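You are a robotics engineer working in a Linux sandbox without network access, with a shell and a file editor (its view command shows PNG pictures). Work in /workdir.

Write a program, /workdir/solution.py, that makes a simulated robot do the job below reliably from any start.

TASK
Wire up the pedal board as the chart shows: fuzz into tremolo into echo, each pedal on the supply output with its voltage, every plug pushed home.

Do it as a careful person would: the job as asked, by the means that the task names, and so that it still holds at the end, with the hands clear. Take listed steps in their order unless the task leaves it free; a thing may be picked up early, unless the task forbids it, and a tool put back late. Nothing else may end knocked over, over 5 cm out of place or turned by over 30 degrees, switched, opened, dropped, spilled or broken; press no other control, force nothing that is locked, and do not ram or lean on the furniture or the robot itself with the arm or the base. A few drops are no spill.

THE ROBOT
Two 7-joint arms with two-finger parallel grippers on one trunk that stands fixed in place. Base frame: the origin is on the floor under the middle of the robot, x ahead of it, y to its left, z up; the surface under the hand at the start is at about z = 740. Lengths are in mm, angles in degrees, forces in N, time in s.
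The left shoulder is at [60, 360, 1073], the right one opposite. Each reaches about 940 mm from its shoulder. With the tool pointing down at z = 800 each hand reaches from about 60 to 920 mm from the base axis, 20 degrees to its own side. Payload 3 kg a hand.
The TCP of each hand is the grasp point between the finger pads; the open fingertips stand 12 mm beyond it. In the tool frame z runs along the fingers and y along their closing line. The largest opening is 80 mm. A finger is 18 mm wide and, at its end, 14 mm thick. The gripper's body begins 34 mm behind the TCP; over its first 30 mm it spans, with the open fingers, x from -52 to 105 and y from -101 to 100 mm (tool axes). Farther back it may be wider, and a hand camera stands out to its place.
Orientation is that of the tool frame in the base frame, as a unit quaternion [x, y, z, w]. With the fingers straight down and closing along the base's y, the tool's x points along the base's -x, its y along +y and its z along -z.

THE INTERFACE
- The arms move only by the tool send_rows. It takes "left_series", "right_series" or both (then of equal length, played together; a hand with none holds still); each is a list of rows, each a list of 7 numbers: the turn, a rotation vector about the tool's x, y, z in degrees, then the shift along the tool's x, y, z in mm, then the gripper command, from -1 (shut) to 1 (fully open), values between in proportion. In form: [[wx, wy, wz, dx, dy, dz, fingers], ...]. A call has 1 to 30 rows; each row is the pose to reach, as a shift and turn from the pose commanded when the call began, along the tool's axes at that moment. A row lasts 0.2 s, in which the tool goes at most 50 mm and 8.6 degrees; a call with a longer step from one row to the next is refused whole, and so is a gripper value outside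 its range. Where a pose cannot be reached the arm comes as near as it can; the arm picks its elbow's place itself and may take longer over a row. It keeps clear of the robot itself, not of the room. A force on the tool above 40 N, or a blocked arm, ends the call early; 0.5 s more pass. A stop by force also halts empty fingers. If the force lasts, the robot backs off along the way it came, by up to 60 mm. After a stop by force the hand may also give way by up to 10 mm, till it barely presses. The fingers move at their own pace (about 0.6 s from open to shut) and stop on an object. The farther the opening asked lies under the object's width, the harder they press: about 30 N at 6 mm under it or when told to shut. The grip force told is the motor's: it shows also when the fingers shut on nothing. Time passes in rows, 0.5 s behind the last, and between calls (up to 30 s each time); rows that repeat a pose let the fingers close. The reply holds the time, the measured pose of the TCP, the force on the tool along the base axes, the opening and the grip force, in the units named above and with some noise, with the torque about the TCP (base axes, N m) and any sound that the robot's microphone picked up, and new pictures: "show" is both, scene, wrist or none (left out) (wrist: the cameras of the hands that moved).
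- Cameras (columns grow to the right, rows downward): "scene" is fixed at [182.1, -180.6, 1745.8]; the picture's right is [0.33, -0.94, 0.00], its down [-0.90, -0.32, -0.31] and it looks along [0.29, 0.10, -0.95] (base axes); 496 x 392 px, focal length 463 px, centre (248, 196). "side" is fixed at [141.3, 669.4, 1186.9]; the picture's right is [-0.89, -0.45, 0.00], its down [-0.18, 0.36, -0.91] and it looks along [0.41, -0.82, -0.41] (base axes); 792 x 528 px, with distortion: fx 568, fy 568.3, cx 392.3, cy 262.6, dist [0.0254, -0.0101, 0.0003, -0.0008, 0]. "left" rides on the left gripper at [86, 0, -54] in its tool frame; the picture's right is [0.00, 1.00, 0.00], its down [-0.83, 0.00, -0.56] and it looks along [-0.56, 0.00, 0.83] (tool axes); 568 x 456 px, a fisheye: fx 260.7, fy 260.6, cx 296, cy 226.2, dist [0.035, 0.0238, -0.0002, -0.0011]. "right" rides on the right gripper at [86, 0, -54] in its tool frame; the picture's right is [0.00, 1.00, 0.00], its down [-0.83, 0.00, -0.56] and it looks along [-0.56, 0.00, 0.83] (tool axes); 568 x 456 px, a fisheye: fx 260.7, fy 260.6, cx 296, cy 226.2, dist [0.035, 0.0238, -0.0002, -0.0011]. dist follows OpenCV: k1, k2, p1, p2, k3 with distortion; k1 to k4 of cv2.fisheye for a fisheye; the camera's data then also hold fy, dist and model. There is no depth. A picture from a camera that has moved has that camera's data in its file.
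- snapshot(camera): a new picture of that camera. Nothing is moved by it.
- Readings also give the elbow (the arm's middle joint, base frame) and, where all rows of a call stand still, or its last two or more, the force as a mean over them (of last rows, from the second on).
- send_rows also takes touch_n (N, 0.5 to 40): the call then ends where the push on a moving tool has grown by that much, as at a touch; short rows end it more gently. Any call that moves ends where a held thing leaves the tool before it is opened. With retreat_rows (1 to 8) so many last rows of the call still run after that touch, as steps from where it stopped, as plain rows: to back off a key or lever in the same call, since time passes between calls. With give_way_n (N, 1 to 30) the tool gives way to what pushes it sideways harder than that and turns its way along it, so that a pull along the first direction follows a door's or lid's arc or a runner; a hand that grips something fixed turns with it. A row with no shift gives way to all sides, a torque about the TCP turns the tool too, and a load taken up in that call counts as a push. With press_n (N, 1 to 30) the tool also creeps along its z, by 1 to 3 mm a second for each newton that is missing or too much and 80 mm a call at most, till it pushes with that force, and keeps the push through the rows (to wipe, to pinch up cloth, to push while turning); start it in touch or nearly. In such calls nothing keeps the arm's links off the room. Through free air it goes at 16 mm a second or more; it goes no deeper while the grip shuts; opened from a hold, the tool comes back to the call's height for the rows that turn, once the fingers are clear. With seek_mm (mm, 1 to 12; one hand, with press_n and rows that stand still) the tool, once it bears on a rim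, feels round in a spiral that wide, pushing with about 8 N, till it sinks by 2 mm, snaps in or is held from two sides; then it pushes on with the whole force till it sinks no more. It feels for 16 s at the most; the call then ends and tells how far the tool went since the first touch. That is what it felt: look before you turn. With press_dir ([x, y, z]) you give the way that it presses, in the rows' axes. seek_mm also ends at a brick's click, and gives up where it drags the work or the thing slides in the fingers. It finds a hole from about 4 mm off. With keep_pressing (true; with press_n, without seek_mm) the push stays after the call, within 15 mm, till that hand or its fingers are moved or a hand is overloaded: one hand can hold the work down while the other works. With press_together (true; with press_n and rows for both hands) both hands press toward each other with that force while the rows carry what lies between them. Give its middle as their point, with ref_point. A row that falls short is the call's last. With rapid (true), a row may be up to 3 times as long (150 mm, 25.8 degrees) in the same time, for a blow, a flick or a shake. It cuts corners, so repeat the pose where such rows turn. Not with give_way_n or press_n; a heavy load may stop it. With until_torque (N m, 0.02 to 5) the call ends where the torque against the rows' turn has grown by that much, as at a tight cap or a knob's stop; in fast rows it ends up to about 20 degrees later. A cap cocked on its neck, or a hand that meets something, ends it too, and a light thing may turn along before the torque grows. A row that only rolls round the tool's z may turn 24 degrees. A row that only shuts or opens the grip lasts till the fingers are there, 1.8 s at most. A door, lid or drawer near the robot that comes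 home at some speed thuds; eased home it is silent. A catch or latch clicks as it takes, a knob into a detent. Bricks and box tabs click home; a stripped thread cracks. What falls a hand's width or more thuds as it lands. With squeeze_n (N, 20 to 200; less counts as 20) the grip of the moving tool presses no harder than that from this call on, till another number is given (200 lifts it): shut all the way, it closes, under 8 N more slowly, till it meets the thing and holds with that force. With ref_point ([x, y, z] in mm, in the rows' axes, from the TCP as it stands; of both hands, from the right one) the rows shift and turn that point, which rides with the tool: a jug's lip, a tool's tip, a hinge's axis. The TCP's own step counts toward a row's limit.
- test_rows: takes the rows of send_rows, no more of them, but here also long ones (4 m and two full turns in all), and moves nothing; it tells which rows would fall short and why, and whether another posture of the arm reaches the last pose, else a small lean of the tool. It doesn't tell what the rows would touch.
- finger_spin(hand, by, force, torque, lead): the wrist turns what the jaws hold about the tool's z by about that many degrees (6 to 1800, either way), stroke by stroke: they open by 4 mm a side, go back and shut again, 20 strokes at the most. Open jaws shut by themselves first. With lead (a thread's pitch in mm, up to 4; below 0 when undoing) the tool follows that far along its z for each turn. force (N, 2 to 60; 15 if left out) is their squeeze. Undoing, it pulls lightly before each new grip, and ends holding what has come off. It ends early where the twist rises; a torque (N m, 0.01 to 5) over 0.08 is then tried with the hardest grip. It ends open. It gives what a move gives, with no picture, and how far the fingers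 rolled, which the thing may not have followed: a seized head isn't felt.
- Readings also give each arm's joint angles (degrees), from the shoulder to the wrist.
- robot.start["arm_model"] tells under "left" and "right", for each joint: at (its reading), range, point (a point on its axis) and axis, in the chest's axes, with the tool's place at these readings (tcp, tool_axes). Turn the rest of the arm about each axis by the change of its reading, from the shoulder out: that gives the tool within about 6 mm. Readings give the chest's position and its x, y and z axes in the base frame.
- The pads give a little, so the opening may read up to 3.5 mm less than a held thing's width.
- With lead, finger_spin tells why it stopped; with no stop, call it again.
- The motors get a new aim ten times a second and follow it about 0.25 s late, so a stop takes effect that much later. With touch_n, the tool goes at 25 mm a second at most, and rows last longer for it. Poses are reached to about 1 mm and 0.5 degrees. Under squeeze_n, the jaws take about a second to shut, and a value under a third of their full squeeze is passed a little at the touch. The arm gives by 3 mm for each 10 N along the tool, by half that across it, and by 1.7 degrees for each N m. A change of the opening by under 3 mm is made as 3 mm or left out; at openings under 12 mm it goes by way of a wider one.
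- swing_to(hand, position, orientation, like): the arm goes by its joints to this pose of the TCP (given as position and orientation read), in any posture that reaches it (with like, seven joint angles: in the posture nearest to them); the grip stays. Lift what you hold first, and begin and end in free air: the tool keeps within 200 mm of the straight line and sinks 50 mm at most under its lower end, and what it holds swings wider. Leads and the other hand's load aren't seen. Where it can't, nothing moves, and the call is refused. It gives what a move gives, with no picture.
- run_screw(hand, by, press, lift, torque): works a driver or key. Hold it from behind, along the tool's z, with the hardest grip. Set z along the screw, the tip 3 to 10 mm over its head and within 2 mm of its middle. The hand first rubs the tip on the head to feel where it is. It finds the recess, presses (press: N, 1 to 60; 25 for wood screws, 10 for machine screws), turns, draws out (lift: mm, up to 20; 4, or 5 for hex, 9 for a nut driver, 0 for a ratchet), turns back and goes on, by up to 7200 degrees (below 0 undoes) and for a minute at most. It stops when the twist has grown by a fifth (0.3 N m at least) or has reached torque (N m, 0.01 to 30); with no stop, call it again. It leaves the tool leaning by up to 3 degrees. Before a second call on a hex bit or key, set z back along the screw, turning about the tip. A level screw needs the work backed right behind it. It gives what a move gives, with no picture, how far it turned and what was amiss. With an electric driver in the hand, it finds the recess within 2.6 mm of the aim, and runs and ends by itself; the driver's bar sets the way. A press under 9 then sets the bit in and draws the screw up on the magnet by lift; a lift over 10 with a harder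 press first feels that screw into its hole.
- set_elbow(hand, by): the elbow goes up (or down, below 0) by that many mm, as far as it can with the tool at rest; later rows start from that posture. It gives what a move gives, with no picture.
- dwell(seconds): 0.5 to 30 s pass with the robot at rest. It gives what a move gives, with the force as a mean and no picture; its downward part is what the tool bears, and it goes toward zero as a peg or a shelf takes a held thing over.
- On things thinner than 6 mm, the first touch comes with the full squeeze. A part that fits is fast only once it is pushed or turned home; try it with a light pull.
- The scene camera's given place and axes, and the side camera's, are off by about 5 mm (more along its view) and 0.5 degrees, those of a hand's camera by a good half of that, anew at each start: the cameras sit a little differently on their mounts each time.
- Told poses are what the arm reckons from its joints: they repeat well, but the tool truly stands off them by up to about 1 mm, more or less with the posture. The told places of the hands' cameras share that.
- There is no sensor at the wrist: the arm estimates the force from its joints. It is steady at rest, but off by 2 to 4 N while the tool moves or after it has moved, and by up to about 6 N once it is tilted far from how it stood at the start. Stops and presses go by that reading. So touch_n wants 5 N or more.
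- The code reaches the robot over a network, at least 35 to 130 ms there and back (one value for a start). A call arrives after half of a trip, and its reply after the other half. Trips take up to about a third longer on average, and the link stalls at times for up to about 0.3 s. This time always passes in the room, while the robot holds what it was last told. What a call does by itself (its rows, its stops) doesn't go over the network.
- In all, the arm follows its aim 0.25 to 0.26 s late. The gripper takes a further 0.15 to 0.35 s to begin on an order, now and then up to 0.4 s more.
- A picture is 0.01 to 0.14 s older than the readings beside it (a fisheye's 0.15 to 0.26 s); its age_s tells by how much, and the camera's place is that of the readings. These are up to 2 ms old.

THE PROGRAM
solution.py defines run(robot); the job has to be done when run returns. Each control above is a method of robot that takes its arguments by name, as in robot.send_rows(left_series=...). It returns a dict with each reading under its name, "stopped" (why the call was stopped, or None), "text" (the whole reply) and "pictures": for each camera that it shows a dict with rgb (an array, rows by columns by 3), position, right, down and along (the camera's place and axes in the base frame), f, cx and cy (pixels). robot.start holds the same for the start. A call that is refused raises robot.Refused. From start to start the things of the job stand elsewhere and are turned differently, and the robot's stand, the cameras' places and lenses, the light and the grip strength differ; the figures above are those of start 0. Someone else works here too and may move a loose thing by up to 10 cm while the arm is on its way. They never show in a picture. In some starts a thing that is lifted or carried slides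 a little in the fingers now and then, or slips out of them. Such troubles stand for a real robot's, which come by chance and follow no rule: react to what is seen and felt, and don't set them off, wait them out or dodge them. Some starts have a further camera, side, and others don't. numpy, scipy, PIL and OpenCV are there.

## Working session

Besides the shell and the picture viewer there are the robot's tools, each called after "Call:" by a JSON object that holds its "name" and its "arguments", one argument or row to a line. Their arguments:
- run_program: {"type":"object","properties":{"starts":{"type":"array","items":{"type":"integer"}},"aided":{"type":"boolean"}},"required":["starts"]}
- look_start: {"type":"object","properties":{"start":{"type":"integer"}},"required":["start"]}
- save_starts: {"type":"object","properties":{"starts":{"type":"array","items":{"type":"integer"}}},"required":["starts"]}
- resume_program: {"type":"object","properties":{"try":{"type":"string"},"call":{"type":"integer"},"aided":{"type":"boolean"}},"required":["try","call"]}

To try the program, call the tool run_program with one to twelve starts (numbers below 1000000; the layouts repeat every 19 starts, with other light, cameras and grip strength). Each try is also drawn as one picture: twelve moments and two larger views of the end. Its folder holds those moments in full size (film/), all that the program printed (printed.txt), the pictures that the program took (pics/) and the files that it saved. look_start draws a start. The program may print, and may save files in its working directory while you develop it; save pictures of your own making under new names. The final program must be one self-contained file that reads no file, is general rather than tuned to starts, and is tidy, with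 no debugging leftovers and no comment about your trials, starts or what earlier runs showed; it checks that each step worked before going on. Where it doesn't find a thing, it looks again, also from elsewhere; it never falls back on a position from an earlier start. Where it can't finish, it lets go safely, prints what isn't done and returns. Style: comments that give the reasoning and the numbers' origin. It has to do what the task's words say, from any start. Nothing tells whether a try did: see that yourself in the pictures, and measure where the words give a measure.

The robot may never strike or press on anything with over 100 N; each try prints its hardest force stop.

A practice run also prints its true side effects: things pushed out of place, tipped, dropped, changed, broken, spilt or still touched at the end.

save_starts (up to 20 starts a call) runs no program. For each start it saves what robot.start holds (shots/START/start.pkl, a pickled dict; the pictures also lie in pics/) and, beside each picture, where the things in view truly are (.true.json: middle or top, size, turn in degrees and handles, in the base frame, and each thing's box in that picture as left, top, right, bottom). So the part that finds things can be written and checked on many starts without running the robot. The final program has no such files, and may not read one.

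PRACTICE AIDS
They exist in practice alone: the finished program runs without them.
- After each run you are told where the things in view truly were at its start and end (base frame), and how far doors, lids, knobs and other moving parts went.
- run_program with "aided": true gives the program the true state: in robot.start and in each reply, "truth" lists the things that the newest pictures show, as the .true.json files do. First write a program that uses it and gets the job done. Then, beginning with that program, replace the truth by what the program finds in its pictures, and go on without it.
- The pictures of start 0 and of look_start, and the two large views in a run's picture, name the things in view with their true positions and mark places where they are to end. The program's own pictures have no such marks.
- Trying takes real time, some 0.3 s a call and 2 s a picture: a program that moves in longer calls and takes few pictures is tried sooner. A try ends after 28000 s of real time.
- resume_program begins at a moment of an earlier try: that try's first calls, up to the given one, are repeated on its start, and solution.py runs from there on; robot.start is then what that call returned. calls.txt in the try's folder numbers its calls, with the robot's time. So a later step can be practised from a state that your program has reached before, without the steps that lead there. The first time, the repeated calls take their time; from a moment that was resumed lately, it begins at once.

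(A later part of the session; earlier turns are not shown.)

Call:
{"name": "run_program", "arguments": {
  "starts": [74,63,66,67,70,73,71,72,69,64,60,62],
  "aided": true
}}

```text
start 74: the program ran to its end; ended at 2145 s after 644 calls; force stops 0; side effects: patch lead a on the floor; patch lead b on the floor; picture: runs/021_start74/film.png
truly, at the start (base frame, mm): red patch lead middle [516.0, -119.0, 744.0]; red patch plug middle [478.0, 7.0, 746.0], turned -175.0 degrees; red patch plug middle [491.0, 18.0, 747.0], turned -169.0 degrees; red patch lead middle [423.0, 20.0, 744.0]; red patch plug middle [439.0, 158.0, 746.0], turned 168.0 degrees; red patch plug middle [478.0, 149.0, 746.0], turned 168.0 degrees; black power lead middle [512.0, -458.0, 742.0]; black power plug middle [373.0, -466.0, 745.0], turned -99.0 degrees; black power plug middle [379.0, -427.0, 745.0], turned -99.0 degrees; black power lead middle [611.0, -358.0, 742.0]; black power plug middle [486.0, -390.0, 745.0], turned -87.0 degrees; black power plug middle [484.0, -350.0, 745.0], turned -87.0 degrees; black power lead middle [625.0, -83.0, 742.0]; black power plug middle [539.0, 24.0, 745.0], turned -149.0 degrees; black power plug middle [573.0, 45.0, 745.0], turned -149.0 degrees; pedal board middle [698.0, -59.0, 780.0], turned -94.0 degrees
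truly, at the end (base frame, mm): red patch lead middle [248.0, -61.0, 38.0]; red patch plug middle [275.0, 73.0, 7.0], turned -1.0 degrees; red patch plug middle [204.0, 59.0, 24.0], turned 18.0 degrees; red patch lead middle [490.0, -136.0, 760.0]; red patch plug middle [625.0, -135.0, 780.0], turned 84.0 degrees; red patch plug middle [621.0, -183.0, 780.0], turned 84.0 degrees; black power lead middle [512.0, 39.0, 761.0]; black power plug middle [634.0, 116.0, 780.0], turned 90.0 degrees; black power plug middle [625.0, 7.0, 780.0], turned 85.0 degrees; black power lead middle [541.0, 28.0, 755.0]; black power plug middle [636.0, 148.0, 780.0], turned -95.0 degrees; black power plug middle [616.0, -103.0, 780.0], turned 86.0 degrees; black power lead middle [544.0, -70.0, 763.0]; black power plug middle [631.0, 84.0, 780.0], turned -93.0 degrees; black power plug middle [608.0, -213.0, 780.0], turned 87.0 degrees
Giving up: no loose plug is in sight and within reach.
Not done: tremolo OUT to echo IN

start 63: the program ran to its end; ended at 1872 s after 599 calls; force stops 0; side effects: none; picture: runs/021_start63/film.png
truly, at the start (base frame, mm): red patch lead middle [402.0, 67.0, 746.0]; red patch plug middle [451.0, 196.0, 746.0], turned 148.0 degrees; red patch plug middle [485.0, 176.0, 746.0], turned 148.0 degrees; red patch lead middle [437.0, 21.0, 747.0]; red patch plug middle [337.0, 116.0, 746.0], turned -145.0 degrees; red patch plug middle [368.0, 141.0, 746.0], turned -146.0 degrees; black power lead middle [509.0, -373.0, 743.0]; black power plug middle [411.0, -471.0, 745.0], turned -54.0 degrees; black power plug middle [388.0, -439.0, 745.0], turned -54.0 degrees; black power lead middle [569.0, -332.0, 744.0]; black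 power plug middle [449.0, -378.0, 745.0], turned -76.0 degrees; black power plug middle [441.0, -339.0, 745.0], turned -79.0 degrees; black power lead middle [506.0, -134.0, 742.0]; black power plug middle [464.0, -3.0, 745.0], turned -168.0 degrees; black power plug middle [503.0, 5.0, 745.0], turned -168.0 degrees; pedal board middle [615.0, -5.0, 780.0], turned -92.0 degrees
truly, at the end (base frame, mm): red patch lead middle [468.0, -29.0, 763.0]; red patch plug middle [542.0, -131.0, 780.0], turned -93.0 degrees; red patch plug middle [543.0, -83.0, 780.0], turned -93.0 degrees; red patch lead middle [485.0, -78.0, 757.0]; red patch plug middle [539.0, -193.0, 780.0], turned 87.0 degrees; red patch plug middle [552.0, 89.0, 780.0], turned 87.0 degrees; black power lead middle [468.0, 63.0, 770.0]; black power plug middle [546.0, 200.0, 781.0], turned 80.0 degrees; black power plug middle [535.0, -51.0, 780.0], turned -93.0 degrees; black power lead middle [450.0, 11.0, 761.0]; black power plug middle [542.0, 136.0, 780.0], turned 91.0 degrees; black power plug middle [530.0, -161.0, 780.0], turned 86.0 degrees; black power lead middle [491.0, 26.0, 769.0]; black power plug middle [540.0, 58.0, 780.0], turned -92.0 degrees; black power plug middle [545.0, 168.0, 780.0], turned -91.0 degrees
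All five leads are plugged in and home.

start 66: the program ran to its end; ended at 1031 s after 338 calls; force stops 0; side effects: none; picture: runs/021_start66/film.png
truly, at the start (base frame, mm): red patch lead middle [523.0, -135.0, 747.0]; red patch plug middle [520.0, 1.0, 747.0], turned 168.0 degrees; red patch plug middle [560.0, 0.0, 746.0], turned 170.0 degrees; red patch lead middle [513.0, -18.0, 743.0]; red patch plug middle [467.0, 113.0, 746.0], turned -169.0 degrees; red patch plug middle [506.0, 121.0, 746.0], turned -169.0 degrees; black power lead middle [664.0, -536.0, 742.0]; black power plug middle [530.0, -572.0, 745.0], turned -87.0 degrees; black power plug middle [528.0, -532.0, 745.0], turned -87.0 degrees; black power lead middle [630.0, -431.0, 743.0]; black power plug middle [512.0, -484.0, 745.0], turned -76.0 degrees; black power plug middle [502.0, -445.0, 745.0], turned -77.0 degrees; black power lead middle [541.0, -228.0, 743.0]; black power plug middle [521.0, -90.0, 746.0], turned -169.0 degrees; black power plug middle [560.0, -92.0, 745.0], turned 178.0 degrees; pedal board middle [708.0, -160.0, 780.0], turned -86.0 degrees
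truly, at the end (base frame, mm): red patch lead middle [513.0, -283.0, 761.0]; red patch plug middle [645.0, -245.0, 780.0], turned 93.0 degrees; red patch plug middle [648.0, -293.0, 780.0], turned 93.0 degrees; red patch lead middle [530.0, -220.0, 764.0]; red patch plug middle [635.0, -73.0, 780.0], turned 81.0 degrees; red patch plug middle [651.0, -355.0, 780.0], turned 92.0 degrees; black power lead middle [521.0, -105.0, 770.0]; black power plug middle [619.0, 5.0, 780.0], turned 94.0 degrees; black power plug middle [625.0, -105.0, 780.0], turned 95.0 degrees; black power lead middle [544.0, -96.0, 755.0]; black power plug middle [618.0, 37.0, 780.0], turned -86.0 degrees; black power plug middle [633.0, -214.0, 780.0], turned 92.0 degrees; black power lead middle [537.0, -179.0, 761.0]; black power plug middle [622.0, -27.0, 780.0], turned 92.0 degrees; black power plug middle [640.0, -324.0, 780.0], turned 96.0 degrees
All five leads are plugged in and home.

start 67: the program ran to its end; ended at 1494 s after 476 calls; force stops 0; side effects: none; picture: runs/021_start67/film.png
truly, at the start (base frame, mm): red patch lead middle [549.0, 112.0, 745.0]; red patch plug middle [536.0, 250.0, 746.0], turned 177.0 degrees; red patch plug middle [576.0, 247.0, 746.0], turned 179.0 degrees; red patch lead middle [483.0, -94.0, 744.0]; red patch plug middle [475.0, 45.0, 746.0], turned 173.0 degrees; red patch plug middle [515.0, 40.0, 749.0], turned 167.0 degrees; black power lead middle [586.0, -451.0, 742.0]; black power plug middle [447.0, -447.0, 745.0], turned -104.0 degrees; black power plug middle [456.0, -408.0, 745.0], turned -104.0 degrees; black power lead middle [709.0, -376.0, 742.0]; black power plug middle [586.0, -338.0, 745.0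], turned -118.0 degrees; black power plug middle [604.0, -303.0, 745.0], turned -118.0 degrees; black power lead middle [597.0, 58.0, 743.0]; black power plug middle [504.0, 169.0, 746.0], turned -140.0 degrees; black power plug middle [551.0, 183.0, 745.0], turned -149.0 degrees
truly, at the end (base frame, mm): red patch lead middle [571.0, -98.0, 773.0]; red patch plug middle [651.0, 62.0, 780.0], turned -81.0 degrees; red patch plug middle [697.0, -217.0, 780.0], turned 99.0 degrees; red patch lead middle [559.0, -168.0, 762.0]; red patch plug middle [687.0, -156.0, 780.0], turned 99.0 degrees; red patch plug middle [679.0, -108.0, 780.0], turned 99.0 degrees; black power lead middle [539.0, 26.0, 757.0]; black power plug middle [623.0, 169.0, 780.0], turned -106.0 degrees; black power plug middle [664.0, -79.0, 780.0], turned 99.0 degrees; black power lead middle [547.0, 56.0, 763.0]; black power plug middle [628.0, 138.0, 780.0], turned 99.0 degrees; black power plug middle [646.0, 29.0, 780.0], turned 98.0 degrees; black power lead middle [579.0, -70.0, 769.0]; black power plug middle [682.0, -188.0, 780.0], turned 100.0 degrees; black power plug middle [633.0, 106.0, 780.0], turned 99.0 degrees
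All five leads are plugged in and home.

start 70: the program ran to its end; ended at 948 s after 291 calls; force stops 0; side effects: none; picture: runs/021_start70/film.png
truly, at the start (base frame, mm): red patch lead middle [486.0, -4.0, 744.0]; red patch plug middle [425.0, 119.0, 746.0], turned -163.0 degrees; red patch plug middle [462.0, 134.0, 746.0], turned -157.0 degrees; red patch lead middle [353.0, -97.0, 744.0]; red patch plug middle [333.0, 41.0, 746.0], turned 178.0 degrees; red patch plug middle [375.0, 40.0, 747.0], turned 175.0 degrees; black power lead middle [611.0, -524.0, 743.0]; black power plug middle [477.0, -504.0, 745.0], turned -101.0 degrees; black power plug middle [485.0, -465.0, 745.0], turned -101.0 degrees; black power lead middle [499.0, -454.0, 742.0]; black power plug middle [370.0, -462.0, 745.0], turned -97.0 degrees; black power plug middle [375.0, -423.0, 745.0], turned -97.0 degrees; black power lead middle [453.0, -120.0, 744.0]; black power plug middle [443.0, 20.0, 751.0], turned -17.0 degrees; black power plug middle [433.0, -3.0, 746.0], turned 24.0 degrees; pedal board middle [613.0, -107.0, 780.0], turned -94.0 degrees
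truly, at the end (base frame, mm): red patch lead middle [468.0, -148.0, 754.0]; red patch plug middle [540.0, -184.0, 780.0], turned -93.0 degrees; red patch plug middle [537.0, -232.0, 780.0], turned 86.0 degrees; red patch lead middle [428.0, -147.0, 764.0]; red patch plug middle [551.0, -12.0, 780.0], turned 86.0 degrees; red patch plug middle [533.0, -294.0, 780.0], turned 86.0 degrees; black power lead middle [455.0, -41.0, 762.0]; black power plug middle [548.0, 99.0, 780.0], turned -97.0 degrees; black power plug middle [532.0, -152.0, 780.0], turned 84.0 degrees; black power lead middle [430.0, 23.0, 761.0]; black power plug middle [539.0, -43.0, 780.0], turned 88.0 degrees; black power plug middle [546.0, 67.0, 780.0], turned 85.0 degrees; black power lead middle [462.0, -137.0, 757.0]; black power plug middle [525.0, -262.0, 780.0], turned 87.0 degrees; black power plug middle [543.0, 35.0, 780.0], turned 87.0 degrees
All five leads are plugged in and home.

start 73: the program ran to its end; ended at 1176 s after 361 calls; force stops 0; side effects: none; picture: runs/021_start73/film.png
truly, at the start (base frame, mm): red patch lead middle [473.0, 147.0, 745.0]; red patch plug middle [447.0, 283.0, 746.0], turned -179.0 degrees; red patch plug middle [488.0, 283.0, 746.0], turned -180.0 degrees; red patch lead middle [419.0, 107.0, 746.0]; red patch plug middle [362.0, 233.0, 746.0], turned -165.0 degrees; red patch plug middle [402.0, 244.0, 746.0], turned -166.0 degrees; black power lead middle [560.0, -268.0, 742.0]; black power plug middle [469.0, -374.0, 745.0], turned -53.0 degrees; black power plug middle [445.0, -342.0, 745.0], turned -53.0 degrees; black power lead middle [447.0, -207.0, 742.0]; black power plug middle [341.0, -281.0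, 745.0], turned -67.0 degrees; black power plug middle [325.0, -244.0, 745.0], turned -67.0 degrees; black power lead middle [494.0, 21.0, 743.0]; black power plug middle [472.0, 158.0, 745.0], turned 178.0 degrees; black power plug middle [512.0, 156.0, 745.0], turned 178.0 degrees; pedal board middle [635.0, 87.0, 780.0], turned -95.0 degrees
truly, at the end (base frame, mm): red patch lead middle [474.0, -11.0, 763.0]; red patch plug middle [556.0, -35.0, 780.0], turned 84.0 degrees; red patch plug middle [560.0, 12.0, 780.0], turned 85.0 degrees; red patch lead middle [455.0, 41.0, 770.0]; red patch plug middle [577.0, 184.0, 780.0], turned -95.0 degrees; red patch plug middle [550.0, -97.0, 780.0], turned 84.0 degrees; black power lead middle [440.0, 186.0, 764.0]; black power plug middle [574.0, 263.0, 780.0], turned -96.0 degrees; black power plug middle [563.0, 153.0, 780.0], turned 88.0 degrees; black power lead middle [484.0, 178.0, 766.0]; black power plug middle [577.0, 295.0, 780.0], turned -95.0 degrees; black power plug middle [553.0, 44.0, 780.0], turned 84.0 degrees; black power lead middle [489.0, 69.0, 770.0]; black power plug middle [571.0, 231.0, 780.0], turned 83.0 degrees; black power plug middle [543.0, -66.0, 780.0], turned 86.0 degrees
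All five leads are plugged in and home.

start 71: the program ran to its end; ended at 1516 s after 490 calls; force stops 0; side effects: none; picture: runs/021_start71/film.png
truly, at the start (base frame, mm): red patch lead middle [570.0, 122.0, 745.0]; red patch plug middle [546.0, 258.0, 746.0], turned -176.0 degrees; red patch plug middle [585.0, 259.0, 746.0], turned -180.0 degrees; red patch lead middle [381.0, 45.0, 744.0]; red patch plug middle [403.0, 182.0, 746.0], turned 162.0 degrees; red patch plug middle [441.0, 169.0, 747.0], turned 159.0 degrees; black power lead middle [650.0, -318.0, 743.0]; black power plug middle [541.0, -402.0, 748.0], turned -89.0 degrees; black power plug middle [524.0, -370.0, 746.0], turned -44.0 degrees; black power lead middle [503.0, -372.0, 743.0]; black power plug middle [375.0, -352.0, 745.0], turned -107.0 degrees; black power plug middle [387.0, -314.0, 745.0], turned -108.0 degrees; black power lead middle [615.0, 42.0, 744.0]; black power plug middle [515.0, 139.0, 745.0], turned -137.0 degrees; black power plug middle [569.0, 175.0, 745.0], turned -160.0 degrees
truly, at the end (base frame, mm): red patch lead middle [551.0, -4.0, 754.0]; red patch plug middle [651.0, -73.0, 780.0], turned 91.0 degrees; red patch plug middle [650.0, -26.0, 780.0], turned 92.0 degrees; red patch lead middle [534.0, 1.0, 763.0]; red patch plug middle [644.0, 146.0, 780.0], turned 92.0 degrees; red patch plug middle [653.0, -135.0, 780.0], turned 91.0 degrees; black power lead middle [531.0, 132.0, 761.0]; black power plug middle [631.0, 257.0, 780.0], turned 91.0 degrees; black power plug middle [638.0, 5.0, 780.0], turned 93.0 degrees; black power lead middle [516.0, 164.0, 764.0]; black power plug middle [632.0, 225.0, 779.0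], turned -86.0 degrees; black power plug middle [635.0, 115.0, 780.0], turned 92.0 degrees; black power lead middle [572.0, 9.0, 761.0]; black power plug middle [633.0, 193.0, 780.0], turned 93.0 degrees; black power plug middle [642.0, -105.0, 780.0], turned 94.0 degrees
All five leads are plugged in and home.

start 72: the program ran to its end; ended at 1748 s after 536 calls; force stops 0; side effects: none; picture: runs/021_start72/film.png
truly, at the start (base frame, mm): red patch lead middle [510.0, 5.0, 745.0]; red patch plug middle [481.0, 138.0, 746.0], turned -177.0 degrees; red patch plug middle [505.0, 143.0, 746.0], turned -174.0 degrees; red patch lead middle [525.0, 109.0, 744.0]; red patch plug middle [474.0, 239.0, 746.0], turned -168.0 degrees; red patch plug middle [514.0, 247.0, 746.0], turned -168.0 degrees; black power lead middle [629.0, -377.0, 742.0]; black power plug middle [496.0, -414.0, 745.0], turned -85.0 degrees; black power plug middle [492.0, -374.0, 745.0], turned -85.0 degrees; black power lead middle [586.0, -291.0, 742.0]; black power plug middle [464.0, -333.0, 745.0], turned -82.0 degrees; black power plug middle [458.0, -293.0, 745.0], turned -82.0 degrees; black power lead middle [599.0, 32.0, 742.0]; black power plug middle [564.0, 168.0, 745.0], turned -178.0 degrees; black power plug middle [604.0, 169.0, 745.0], turned -178.0 degrees; pedal board middle [716.0, 4.0, 780.0], turned -93.0 degrees
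truly, at the end (base frame, mm): red patch lead middle [573.0, -43.0, 775.0]; red patch plug middle [642.0, -185.0, 780.0], turned -93.0 degrees; red patch plug middle [653.0, 97.0, 780.0], turned 88.0 degrees; red patch lead middle [541.0, -153.0, 760.0]; red patch plug middle [647.0, -75.0, 780.0], turned -92.0 degrees; red patch plug middle [645.0, -123.0, 780.0], turned 87.0 degrees; black power lead middle [528.0, 87.0, 757.0]; black power plug middle [646.0, 176.0, 780.0], turned -94.0 degrees; black power plug middle [641.0, 66.0, 780.0], turned 87.0 degrees; black power lead middle [579.0, 77.0, 753.0]; black power plug middle [647.0, 208.0, 780.0], turned 87.0 degrees; black power plug middle [638.0, -43.0, 780.0], turned 87.0 degrees; black power lead middle [570.0, -2.0, 762.0]; black power plug middle [633.0, -153.0, 780.0], turned -92.0 degrees; black power plug middle [645.0, 145.0, 780.0], turned -94.0 degrees
All five leads are plugged in and home.

start 69: the program ran to its end; ended at 1176 s after 370 calls; force stops 0; side effects: none; picture: runs/021_start69/film.png
truly, at the start (base frame, mm): red patch lead middle [384.0, -222.0, 745.0]; red patch plug middle [362.0, -86.0, 746.0], turned -180.0 degrees; red patch plug middle [409.0, -83.0, 746.0], turned 174.0 degrees; red patch lead middle [318.0, -31.0, 744.0]; red patch plug middle [324.0, 108.0, 746.0], turned 168.0 degrees; red patch plug middle [364.0, 99.0, 747.0], turned 165.0 degrees; black power lead middle [433.0, -540.0, 742.0]; black power plug middle [300.0, -580.0, 745.0], turned -83.0 degrees; black power plug middle [295.0, -540.0, 745.0], turned -83.0 degrees; black power lead middle [412.0, -442.0, 742.0]; black power plug middle [298.0, -502.0, 745.0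], turned -73.0 degrees; black power plug middle [286.0, -464.0, 745.0], turned -73.0 degrees; black power lead middle [418.0, -120.0, 743.0]; black power plug middle [424.0, 19.0, 745.0], turned 168.0 degrees; black power plug middle [463.0, 10.0, 745.0], turned 167.0 degrees; pedal board middle [577.0, -78.0, 780.0], turned -85.0 degrees
truly, at the end (base frame, mm): red patch lead middle [402.0, -139.0, 760.0]; red patch plug middle [503.0, 7.0, 780.0], turned 95.0 degrees; red patch plug middle [529.0, -273.0, 780.0], turned 95.0 degrees; red patch lead middle [402.0, -159.0, 780.0]; red patch plug middle [519.0, -164.0, 780.0], turned 95.0 degrees; red patch plug middle [523.0, -212.0, 780.0], turned 95.0 degrees; black power lead middle [392.0, -34.0, 772.0]; black power plug middle [482.0, 116.0, 781.0], turned -92.0 degrees; black power plug middle [506.0, -134.0, 780.0], turned 97.0 degrees; black power lead middle [402.0, -112.0, 768.0]; black power plug middle [516.0, -244.0, 780.0], turned 90.0 degrees; black power plug middle [488.0, 53.0, 780.0], turned 95.0 degrees; black power lead middle [380.0, -25.0, 753.0]; black power plug middle [485.0, 85.0, 780.0], turned 94.0 degrees; black power plug middle [495.0, -25.0, 780.0], turned 94.0 degrees
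All five leads are plugged in and home.

start 64: the program ran to its end; ended at 981 s after 311 calls; force stops 0; side effects: none; picture: runs/021_start64/film.png
truly, at the start (base frame, mm): red patch lead middle [561.0, 32.0, 743.0]; red patch plug middle [486.0, 148.0, 746.0], turned -156.0 degrees; red patch plug middle [523.0, 164.0, 746.0], turned -156.0 degrees; red patch lead middle [442.0, -123.0, 744.0]; red patch plug middle [371.0, -4.0, 746.0], turned -158.0 degrees; red patch plug middle [408.0, 11.0, 746.0], turned -158.0 degrees; black power lead middle [551.0, -511.0, 742.0]; black power plug middle [415.0, -540.0, 745.0], turned -88.0 degrees; black power plug middle [414.0, -500.0, 745.0], turned -88.0 degrees; black power lead middle [557.0, -429.0, 742.0]; black power plug middle [428.0, -435.0, 745.0], turned -99.0 degrees; black power plug middle [434.0, -395.0, 745.0], turned -99.0 degrees; black power lead middle [505.0, -204.0, 744.0]; black power plug middle [521.0, -67.0, 745.0], turned 163.0 degrees; black power plug middle [559.0, -79.0, 745.0], turned 163.0 degrees; pedal board middle [678.0, -56.0, 780.0], turned -90.0 degrees
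truly, at the end (base frame, mm): red patch lead middle [566.0, -136.0, 758.0]; red patch plug middle [611.0, -137.0, 780.0], turned -94.0 degrees; red patch plug middle [611.0, -185.0, 780.0], turned 90.0 degrees; red patch lead middle [527.0, -117.0, 766.0]; red patch plug middle [610.0, 35.0, 780.0], turned 90.0 degrees; red patch plug middle [611.0, -247.0, 780.0], turned 90.0 degrees; black power lead middle [481.0, 31.0, 762.0]; black power plug middle [599.0, 114.0, 781.0], turned -102.0 degrees; black power plug middle [600.0, 4.0, 780.0], turned 90.0 degrees; black power lead middle [515.0, 23.0, 761.0]; black power plug middle [599.0, 146.0, 780.0], turned 92.0 degrees; black power plug middle [600.0, -106.0, 780.0], turned 90.0 degrees; black power lead middle [532.0, -86.0, 771.0]; black power plug middle [599.0, 82.0, 780.0], turned -82.0 degrees; black power plug middle [601.0, -216.0, 780.0], turned -92.0 degrees
All five leads are plugged in and home.

start 60: the program ran to its end; ended at 1144 s after 360 calls; force stops 0; side effects: none; picture: runs/021_start60/film.png
truly, at the start (base frame, mm): red patch lead middle [474.0, -44.0, 744.0]; red patch plug middle [450.0, 93.0, 746.0], turned -180.0 degrees; red patch plug middle [492.0, 93.0, 747.0], turned 175.0 degrees; red patch lead middle [369.0, -125.0, 744.0]; red patch plug middle [369.0, 14.0, 746.0], turned 170.0 degrees; red patch plug middle [411.0, 7.0, 747.0], turned 166.0 degrees; black power lead middle [688.0, -446.0, 742.0]; black power plug middle [549.0, -457.0, 745.0], turned -98.0 degrees; black power plug middle [555.0, -419.0, 745.0], turned 83.0 degrees; black power lead middle [530.0, -380.0, 742.0]; black power plug middle [401.0, -396.0, 745.0],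 turned -96.0 degrees; black power plug middle [405.0, -357.0, 745.0], turned -96.0 degrees; black power lead middle [592.0, -13.0, 742.0]; black power plug middle [527.0, 109.0, 745.0], turned -160.0 degrees; black power plug middle [565.0, 123.0, 745.0], turned -160.0 degrees; pedal board middle [695.0, 23.0, 780.0], turned -95.0 degrees
truly, at the end (base frame, mm): red patch lead middle [524.0, -15.0, 765.0]; red patch plug middle [634.0, 119.0, 780.0], turned 86.0 degrees; red patch plug middle [613.0, -161.0, 780.0], turned 85.0 degrees; red patch lead middle [488.0, -92.0, 757.0]; red patch plug middle [622.0, -52.0, 780.0], turned 85.0 degrees; red patch plug middle [618.0, -100.0, 780.0], turned 85.0 degrees; black power lead middle [525.0, 128.0, 762.0]; black power plug middle [614.0, -20.0, 780.0], turned 86.0 degrees; black power plug middle [634.0, 231.0, 780.0], turned 87.0 degrees; black power lead middle [512.0, 134.0, 763.0]; black power plug middle [631.0, 199.0, 781.0], turned 107.0 degrees; black power plug middle [623.0, 89.0, 780.0], turned 83.0 degrees; black power lead middle [553.0, 16.0, 770.0]; black power plug middle [605.0, -130.0, 780.0], turned -95.0 degrees; black power plug middle [629.0, 167.0, 780.0], turned 85.0 degrees
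All five leads are plugged in and home.

start 62: the program ran to its end; ended at 998 s after 315 calls; force stops 0; side effects: none; picture: runs/021_start62/film.png
truly, at the start (base frame, mm): red patch lead middle [470.0, -44.0, 745.0]; red patch plug middle [450.0, 93.0, 746.0], turned 180.0 degrees; red patch plug middle [491.0, 93.0, 747.0], turned 177.0 degrees; red patch lead middle [441.0, 55.0, 744.0]; red patch plug middle [404.0, 189.0, 746.0], turned -174.0 degrees; red patch plug middle [446.0, 193.0, 746.0], turned -174.0 degrees; black power lead middle [636.0, -412.0, 743.0]; black power plug middle [513.0, -475.0, 745.0], turned -73.0 degrees; black power plug middle [501.0, -437.0, 745.0], turned -73.0 degrees; black power lead middle [631.0, -342.0, 742.0]; black power plug middle [515.0, -399.0, 745.0], turned -75.0 degrees; black power plug middle [505.0, -360.0, 745.0], turned -75.0 degrees; black power lead middle [614.0, 64.0, 742.0]; black power plug middle [534.0, 176.0, 745.0], turned -153.0 degrees; black power plug middle [570.0, 194.0, 745.0], turned -153.0 degrees; pedal board middle [670.0, -38.0, 780.0], turned -89.0 degrees
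truly, at the end (base frame, mm): red patch lead middle [470.0, -154.0, 761.0]; red patch plug middle [604.0, -121.0, 780.0], turned 90.0 degrees; red patch plug middle [605.0, -169.0, 780.0], turned 91.0 degrees; red patch lead middle [489.0, -90.0, 762.0]; red patch plug middle [601.0, 51.0, 780.0], turned 90.0 degrees; red patch plug middle [605.0, -230.0, 780.0], turned 90.0 degrees; black power lead middle [473.0, 75.0, 762.0]; black power plug middle [589.0, 130.0, 780.0], turned 92.0 degrees; black power plug middle [591.0, 20.0, 780.0], turned 93.0 degrees; black power lead middle [510.0, 40.0, 768.0]; black power plug middle [588.0, 162.0, 780.0], turned 92.0 degrees; black power plug middle [593.0, -90.0, 780.0], turned 90.0 degrees; black power lead middle [511.0, -37.0, 767.0]; black power plug middle [590.0, 98.0, 780.0], turned 92.0 degrees; black power plug middle [595.0, -200.0, 780.0], turned 94.0 degrees
All five leads are plugged in and home.
```

```bash
cd /workdir/dev; wc -l p*.py; cat build.sh; cat w.sh; ls /workdir; sh w.sh 021_start74 1 200 170
```

```text
  491 p1_base.py
  284 p2_see.py
  288 p3_plan.py
  599 p4_job.py
 1662 total
cd /workdir/dev; cat p1_base.py p2_see.py p3_plan.py p4_job.py devlog.py devjob.py > ../solution.py; python3 -m py_compile ../solution.py
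# compact log: RUN from to
grep -E "SURVEY|MOVE|TROUBLE|lay at|CAME|^    again|BOARD|no arr|not seen|limit at" /workdir/runs/$1/out.txt | sed -e 's/ board \[[^]]*\] [-0-9.]*//; s/along -15.0 slant 0 lean 0.0//; s/ extra \[\]//; s/ open [0-9]*//; s/SURVEY [0-9]* pic/S/; s/  MOVE [0-9]*/ M/' | sed -n "${2:-1},${3:-40}p" | cut -c1-${4:-130}
__pycache__
dev
dev_012
dev_018
pics
runs
shots
solution.py
start0
tab.py
view
S 27 a (-210,196,83) (-170,190,81) | o (-136,-351,-173) (-142,-312,-172) | o (-244,-433,175) (-242,-393,176) | o (-109,78,124) (-76,100,124) | a (-149,63,107) (-160,50,97
 M left plug in patch (-169,188,82) -> tremolo IN cost 0.5  
S 33 a (-216,150,90) | o (-136,-349,-172) (-141,-310,-173) | o (-244,-431,176) (-241,-392,176) | o (-109,78,124) (-76,100,124) | a (-149,63,106) (-160,50,98)
 M right plug in patch (-217,151,90) -> fuzz OUT cost 0.0  
S 39 o (-136,-351,-173) (-141,-312,-172) | o (-244,-433,177) (-241,-393,177) | o (-109,77,124) (-77,101,124) | a (-149,63,107) (-160,50,97)
 M right lay aside power (-75,99,125) -> tremolo 18 V cost 4.0 along -15.0 slant -150 lean 0.0 
    lay at (-152,127,150)
S 44 o (-136,-351,-172) (-141,-311,-173) | o (-244,-433,176) (-241,-393,176) | o (-110,81,107) (-155,128,148) | a (-149,63,106) (-160,50,97)
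 M right plug in power (-154,127,149) -> tremolo 18 V cost 0.0  
S 50 o (-136,-351,-173) (-141,-312,-172) | o (-244,-433,177) (-241,-393,175) | o (-113,81,103) | a (-149,63,106) (-160,50,97)
 M right plug in power (-113,79,104) -> supply 18 V cost 0.0  
S 56 o (-137,-351,-173) (-143,-311,-173) | o (-246,-433,177) (-243,-392,175) | a (-147,63,105) (-160,50,97)
 M right drag patch (-147,61,104) -> tremolo OUT cost 9.8 along -98.0 slant -166 lean 0.0 [-121.3  -92.5    0. ]
S 61 o (-136,-351,-173) (-142,-312,-173) | o (-244,-433,177) (-241,-393,176) | a (-246,-30,102) (-259,-29,97) extra ['(-223,-136,-75)']
 M right plug in power (-140,-313,-173) -> fuzz 9 V cost 0.0  
S 67 o (-136,-375,-119) | o (-244,-433,176) (-241,-393,175) | a (-247,-29,102) (-259,-29,97)
 M right plug in power (-136,-375,-119) -> supply 9 V cost 0.0  
S 73 o (-244,-434,178) (-241,-394,176) | a (-246,-29,102) (-259,-29,98) extra ['(-226,-133,-77)']
 M right drag patch (-245,-34,102) -> tremolo OUT cost 10.5 along -138.0 slant -158 lean 0.0 [ 92.2 275.2   0. ]
S 83 o (-244,-434,178) (-241,-394,176) | a (-196,0,-119)? (-259,-29,98)?
 M right plug in power (-238,-395,176) -> echo 12 V cost 0.4 along -15.0 slant 0 lean 10.0 
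S 94 o (-232,-382,-100) | a (-196,0,-119)? (-259,-29,98)?
 M left plug in power (-232,-381,-99) -> supply 12 V cost 0.9 along -15.0 slant 15 lean 10.0 
S 105 a (-197,1,-119)? (-259,-28,98)?
  TROUBLE no loose plug is in sight and within reach
S 114 a (-197,1,-119)? (-260,-28,98)?
  TROUBLE no loose plug is in sight and within reach
S 123 a (-197,1,-119)? (-259,-28,98)?
  TROUBLE no loose plug is in sight and within reach
S 132 a (-197,0,-119)? (-260,-28,98)?
  TROUBLE no loose plug is in sight and within reach
S 141 a (-197,1,-119)? (-260,-28,98)?
  TROUBLE no loose plug is in sight and within reach
S 150 a (-197,1,-119)? (-259,-28,98)?
  TROUBLE no loose plug is in sight and within reach
S 159 a (-197,0,-119)? (-260,-28,98)?
  TROUBLE no loose plug is in sight and within reach
S 168 a (-197,0,-119)? (-260,-28,98)?
  TROUBLE no loose plug is in sight and within reach
S 177 a (-197,0,-119)? (-259,-28,98)?
  TROUBLE no loose plug is in sight and within reach
S 186 a (-197,1,-119)? (-260,-28,98)?
  TROUBLE no loose plug is in sight and within reach
S 195 a (-197,0,-119)? (-260,-28,98)?
  TROUBLE no loose plug is in sight and within reach
S 204 a (-197,0,-119)? (-260,-28,98)?
  TROUBLE no loose plug is in sight and within reach
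S 213 a (-197,1,-119)? (-259,-28,98)?
  TROUBLE no loose plug is in sight and within reach
S 222 a (-197,1,-119)? (-259,-28,98)?
  TROUBLE no loose plug is in sight and within reach
S 231 a (-197,1,-119)? (-259,-28,98)?
  TROUBLE no loose plug is in sight and within reach
S 240 a (-196,1,-119)? (-259,-28,98)?
  TROUBLE no loose plug is in sight and within reach
S 249 a (-197,0,-119)? (-260,-28,98)?
  TROUBLE no loose plug is in sight and within reach
S 258 a (-197,1,-119)? (-259,-28,98)?
  TROUBLE no loose plug is in sight and within reach
S 267 a (-197,0,-119)? (-260,-28,98)?
  TROUBLE no loose plug is in sight and within reach
S 276 a (-197,1,-119)? (-260,-28,98)?
  TROUBLE no loose plug is in sight and within reach
S 285 a (-197,1,-119)? (-259,-28,98)?
  TROUBLE no loose plug is in sight and within reach
S 294 a (-197,1,-119)? (-260,-28,98)?
  TROUBLE no loose plug is in sight and within reach
S 303 a (-197,0,-119)? (-259,-28,98)?
  TROUBLE no loose plug is in sight and within reach
S 312 a (-197,1,-119)? (-259,-28,98)?
  TROUBLE no loose plug is in sight and within reach
S 321 a (-197,0,-119)? (-260,-28,98)?
  TROUBLE no loose plug is in sight and within reach
S 330 a (-197,1,-119)? (-259,-28,98)?
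  TROUBLE no loose plug is in sight and within reach
S 339 a (-197,1,-119)? (-259,-28,98)?
  TROUBLE no loose plug is in sight and within reach
S 348 a (-196,1,-119)? (-259,-28,98)?
  TROUBLE no loose plug is in sight and within reach
S 357 a (-197,0,-119)? (-260,-28,98)?
  TROUBLE no loose plug is in sight and within reach
S 366 a (-197,1,-119)? (-260,-28,98)?
  TROUBLE no loose plug is in sight and within reach
```

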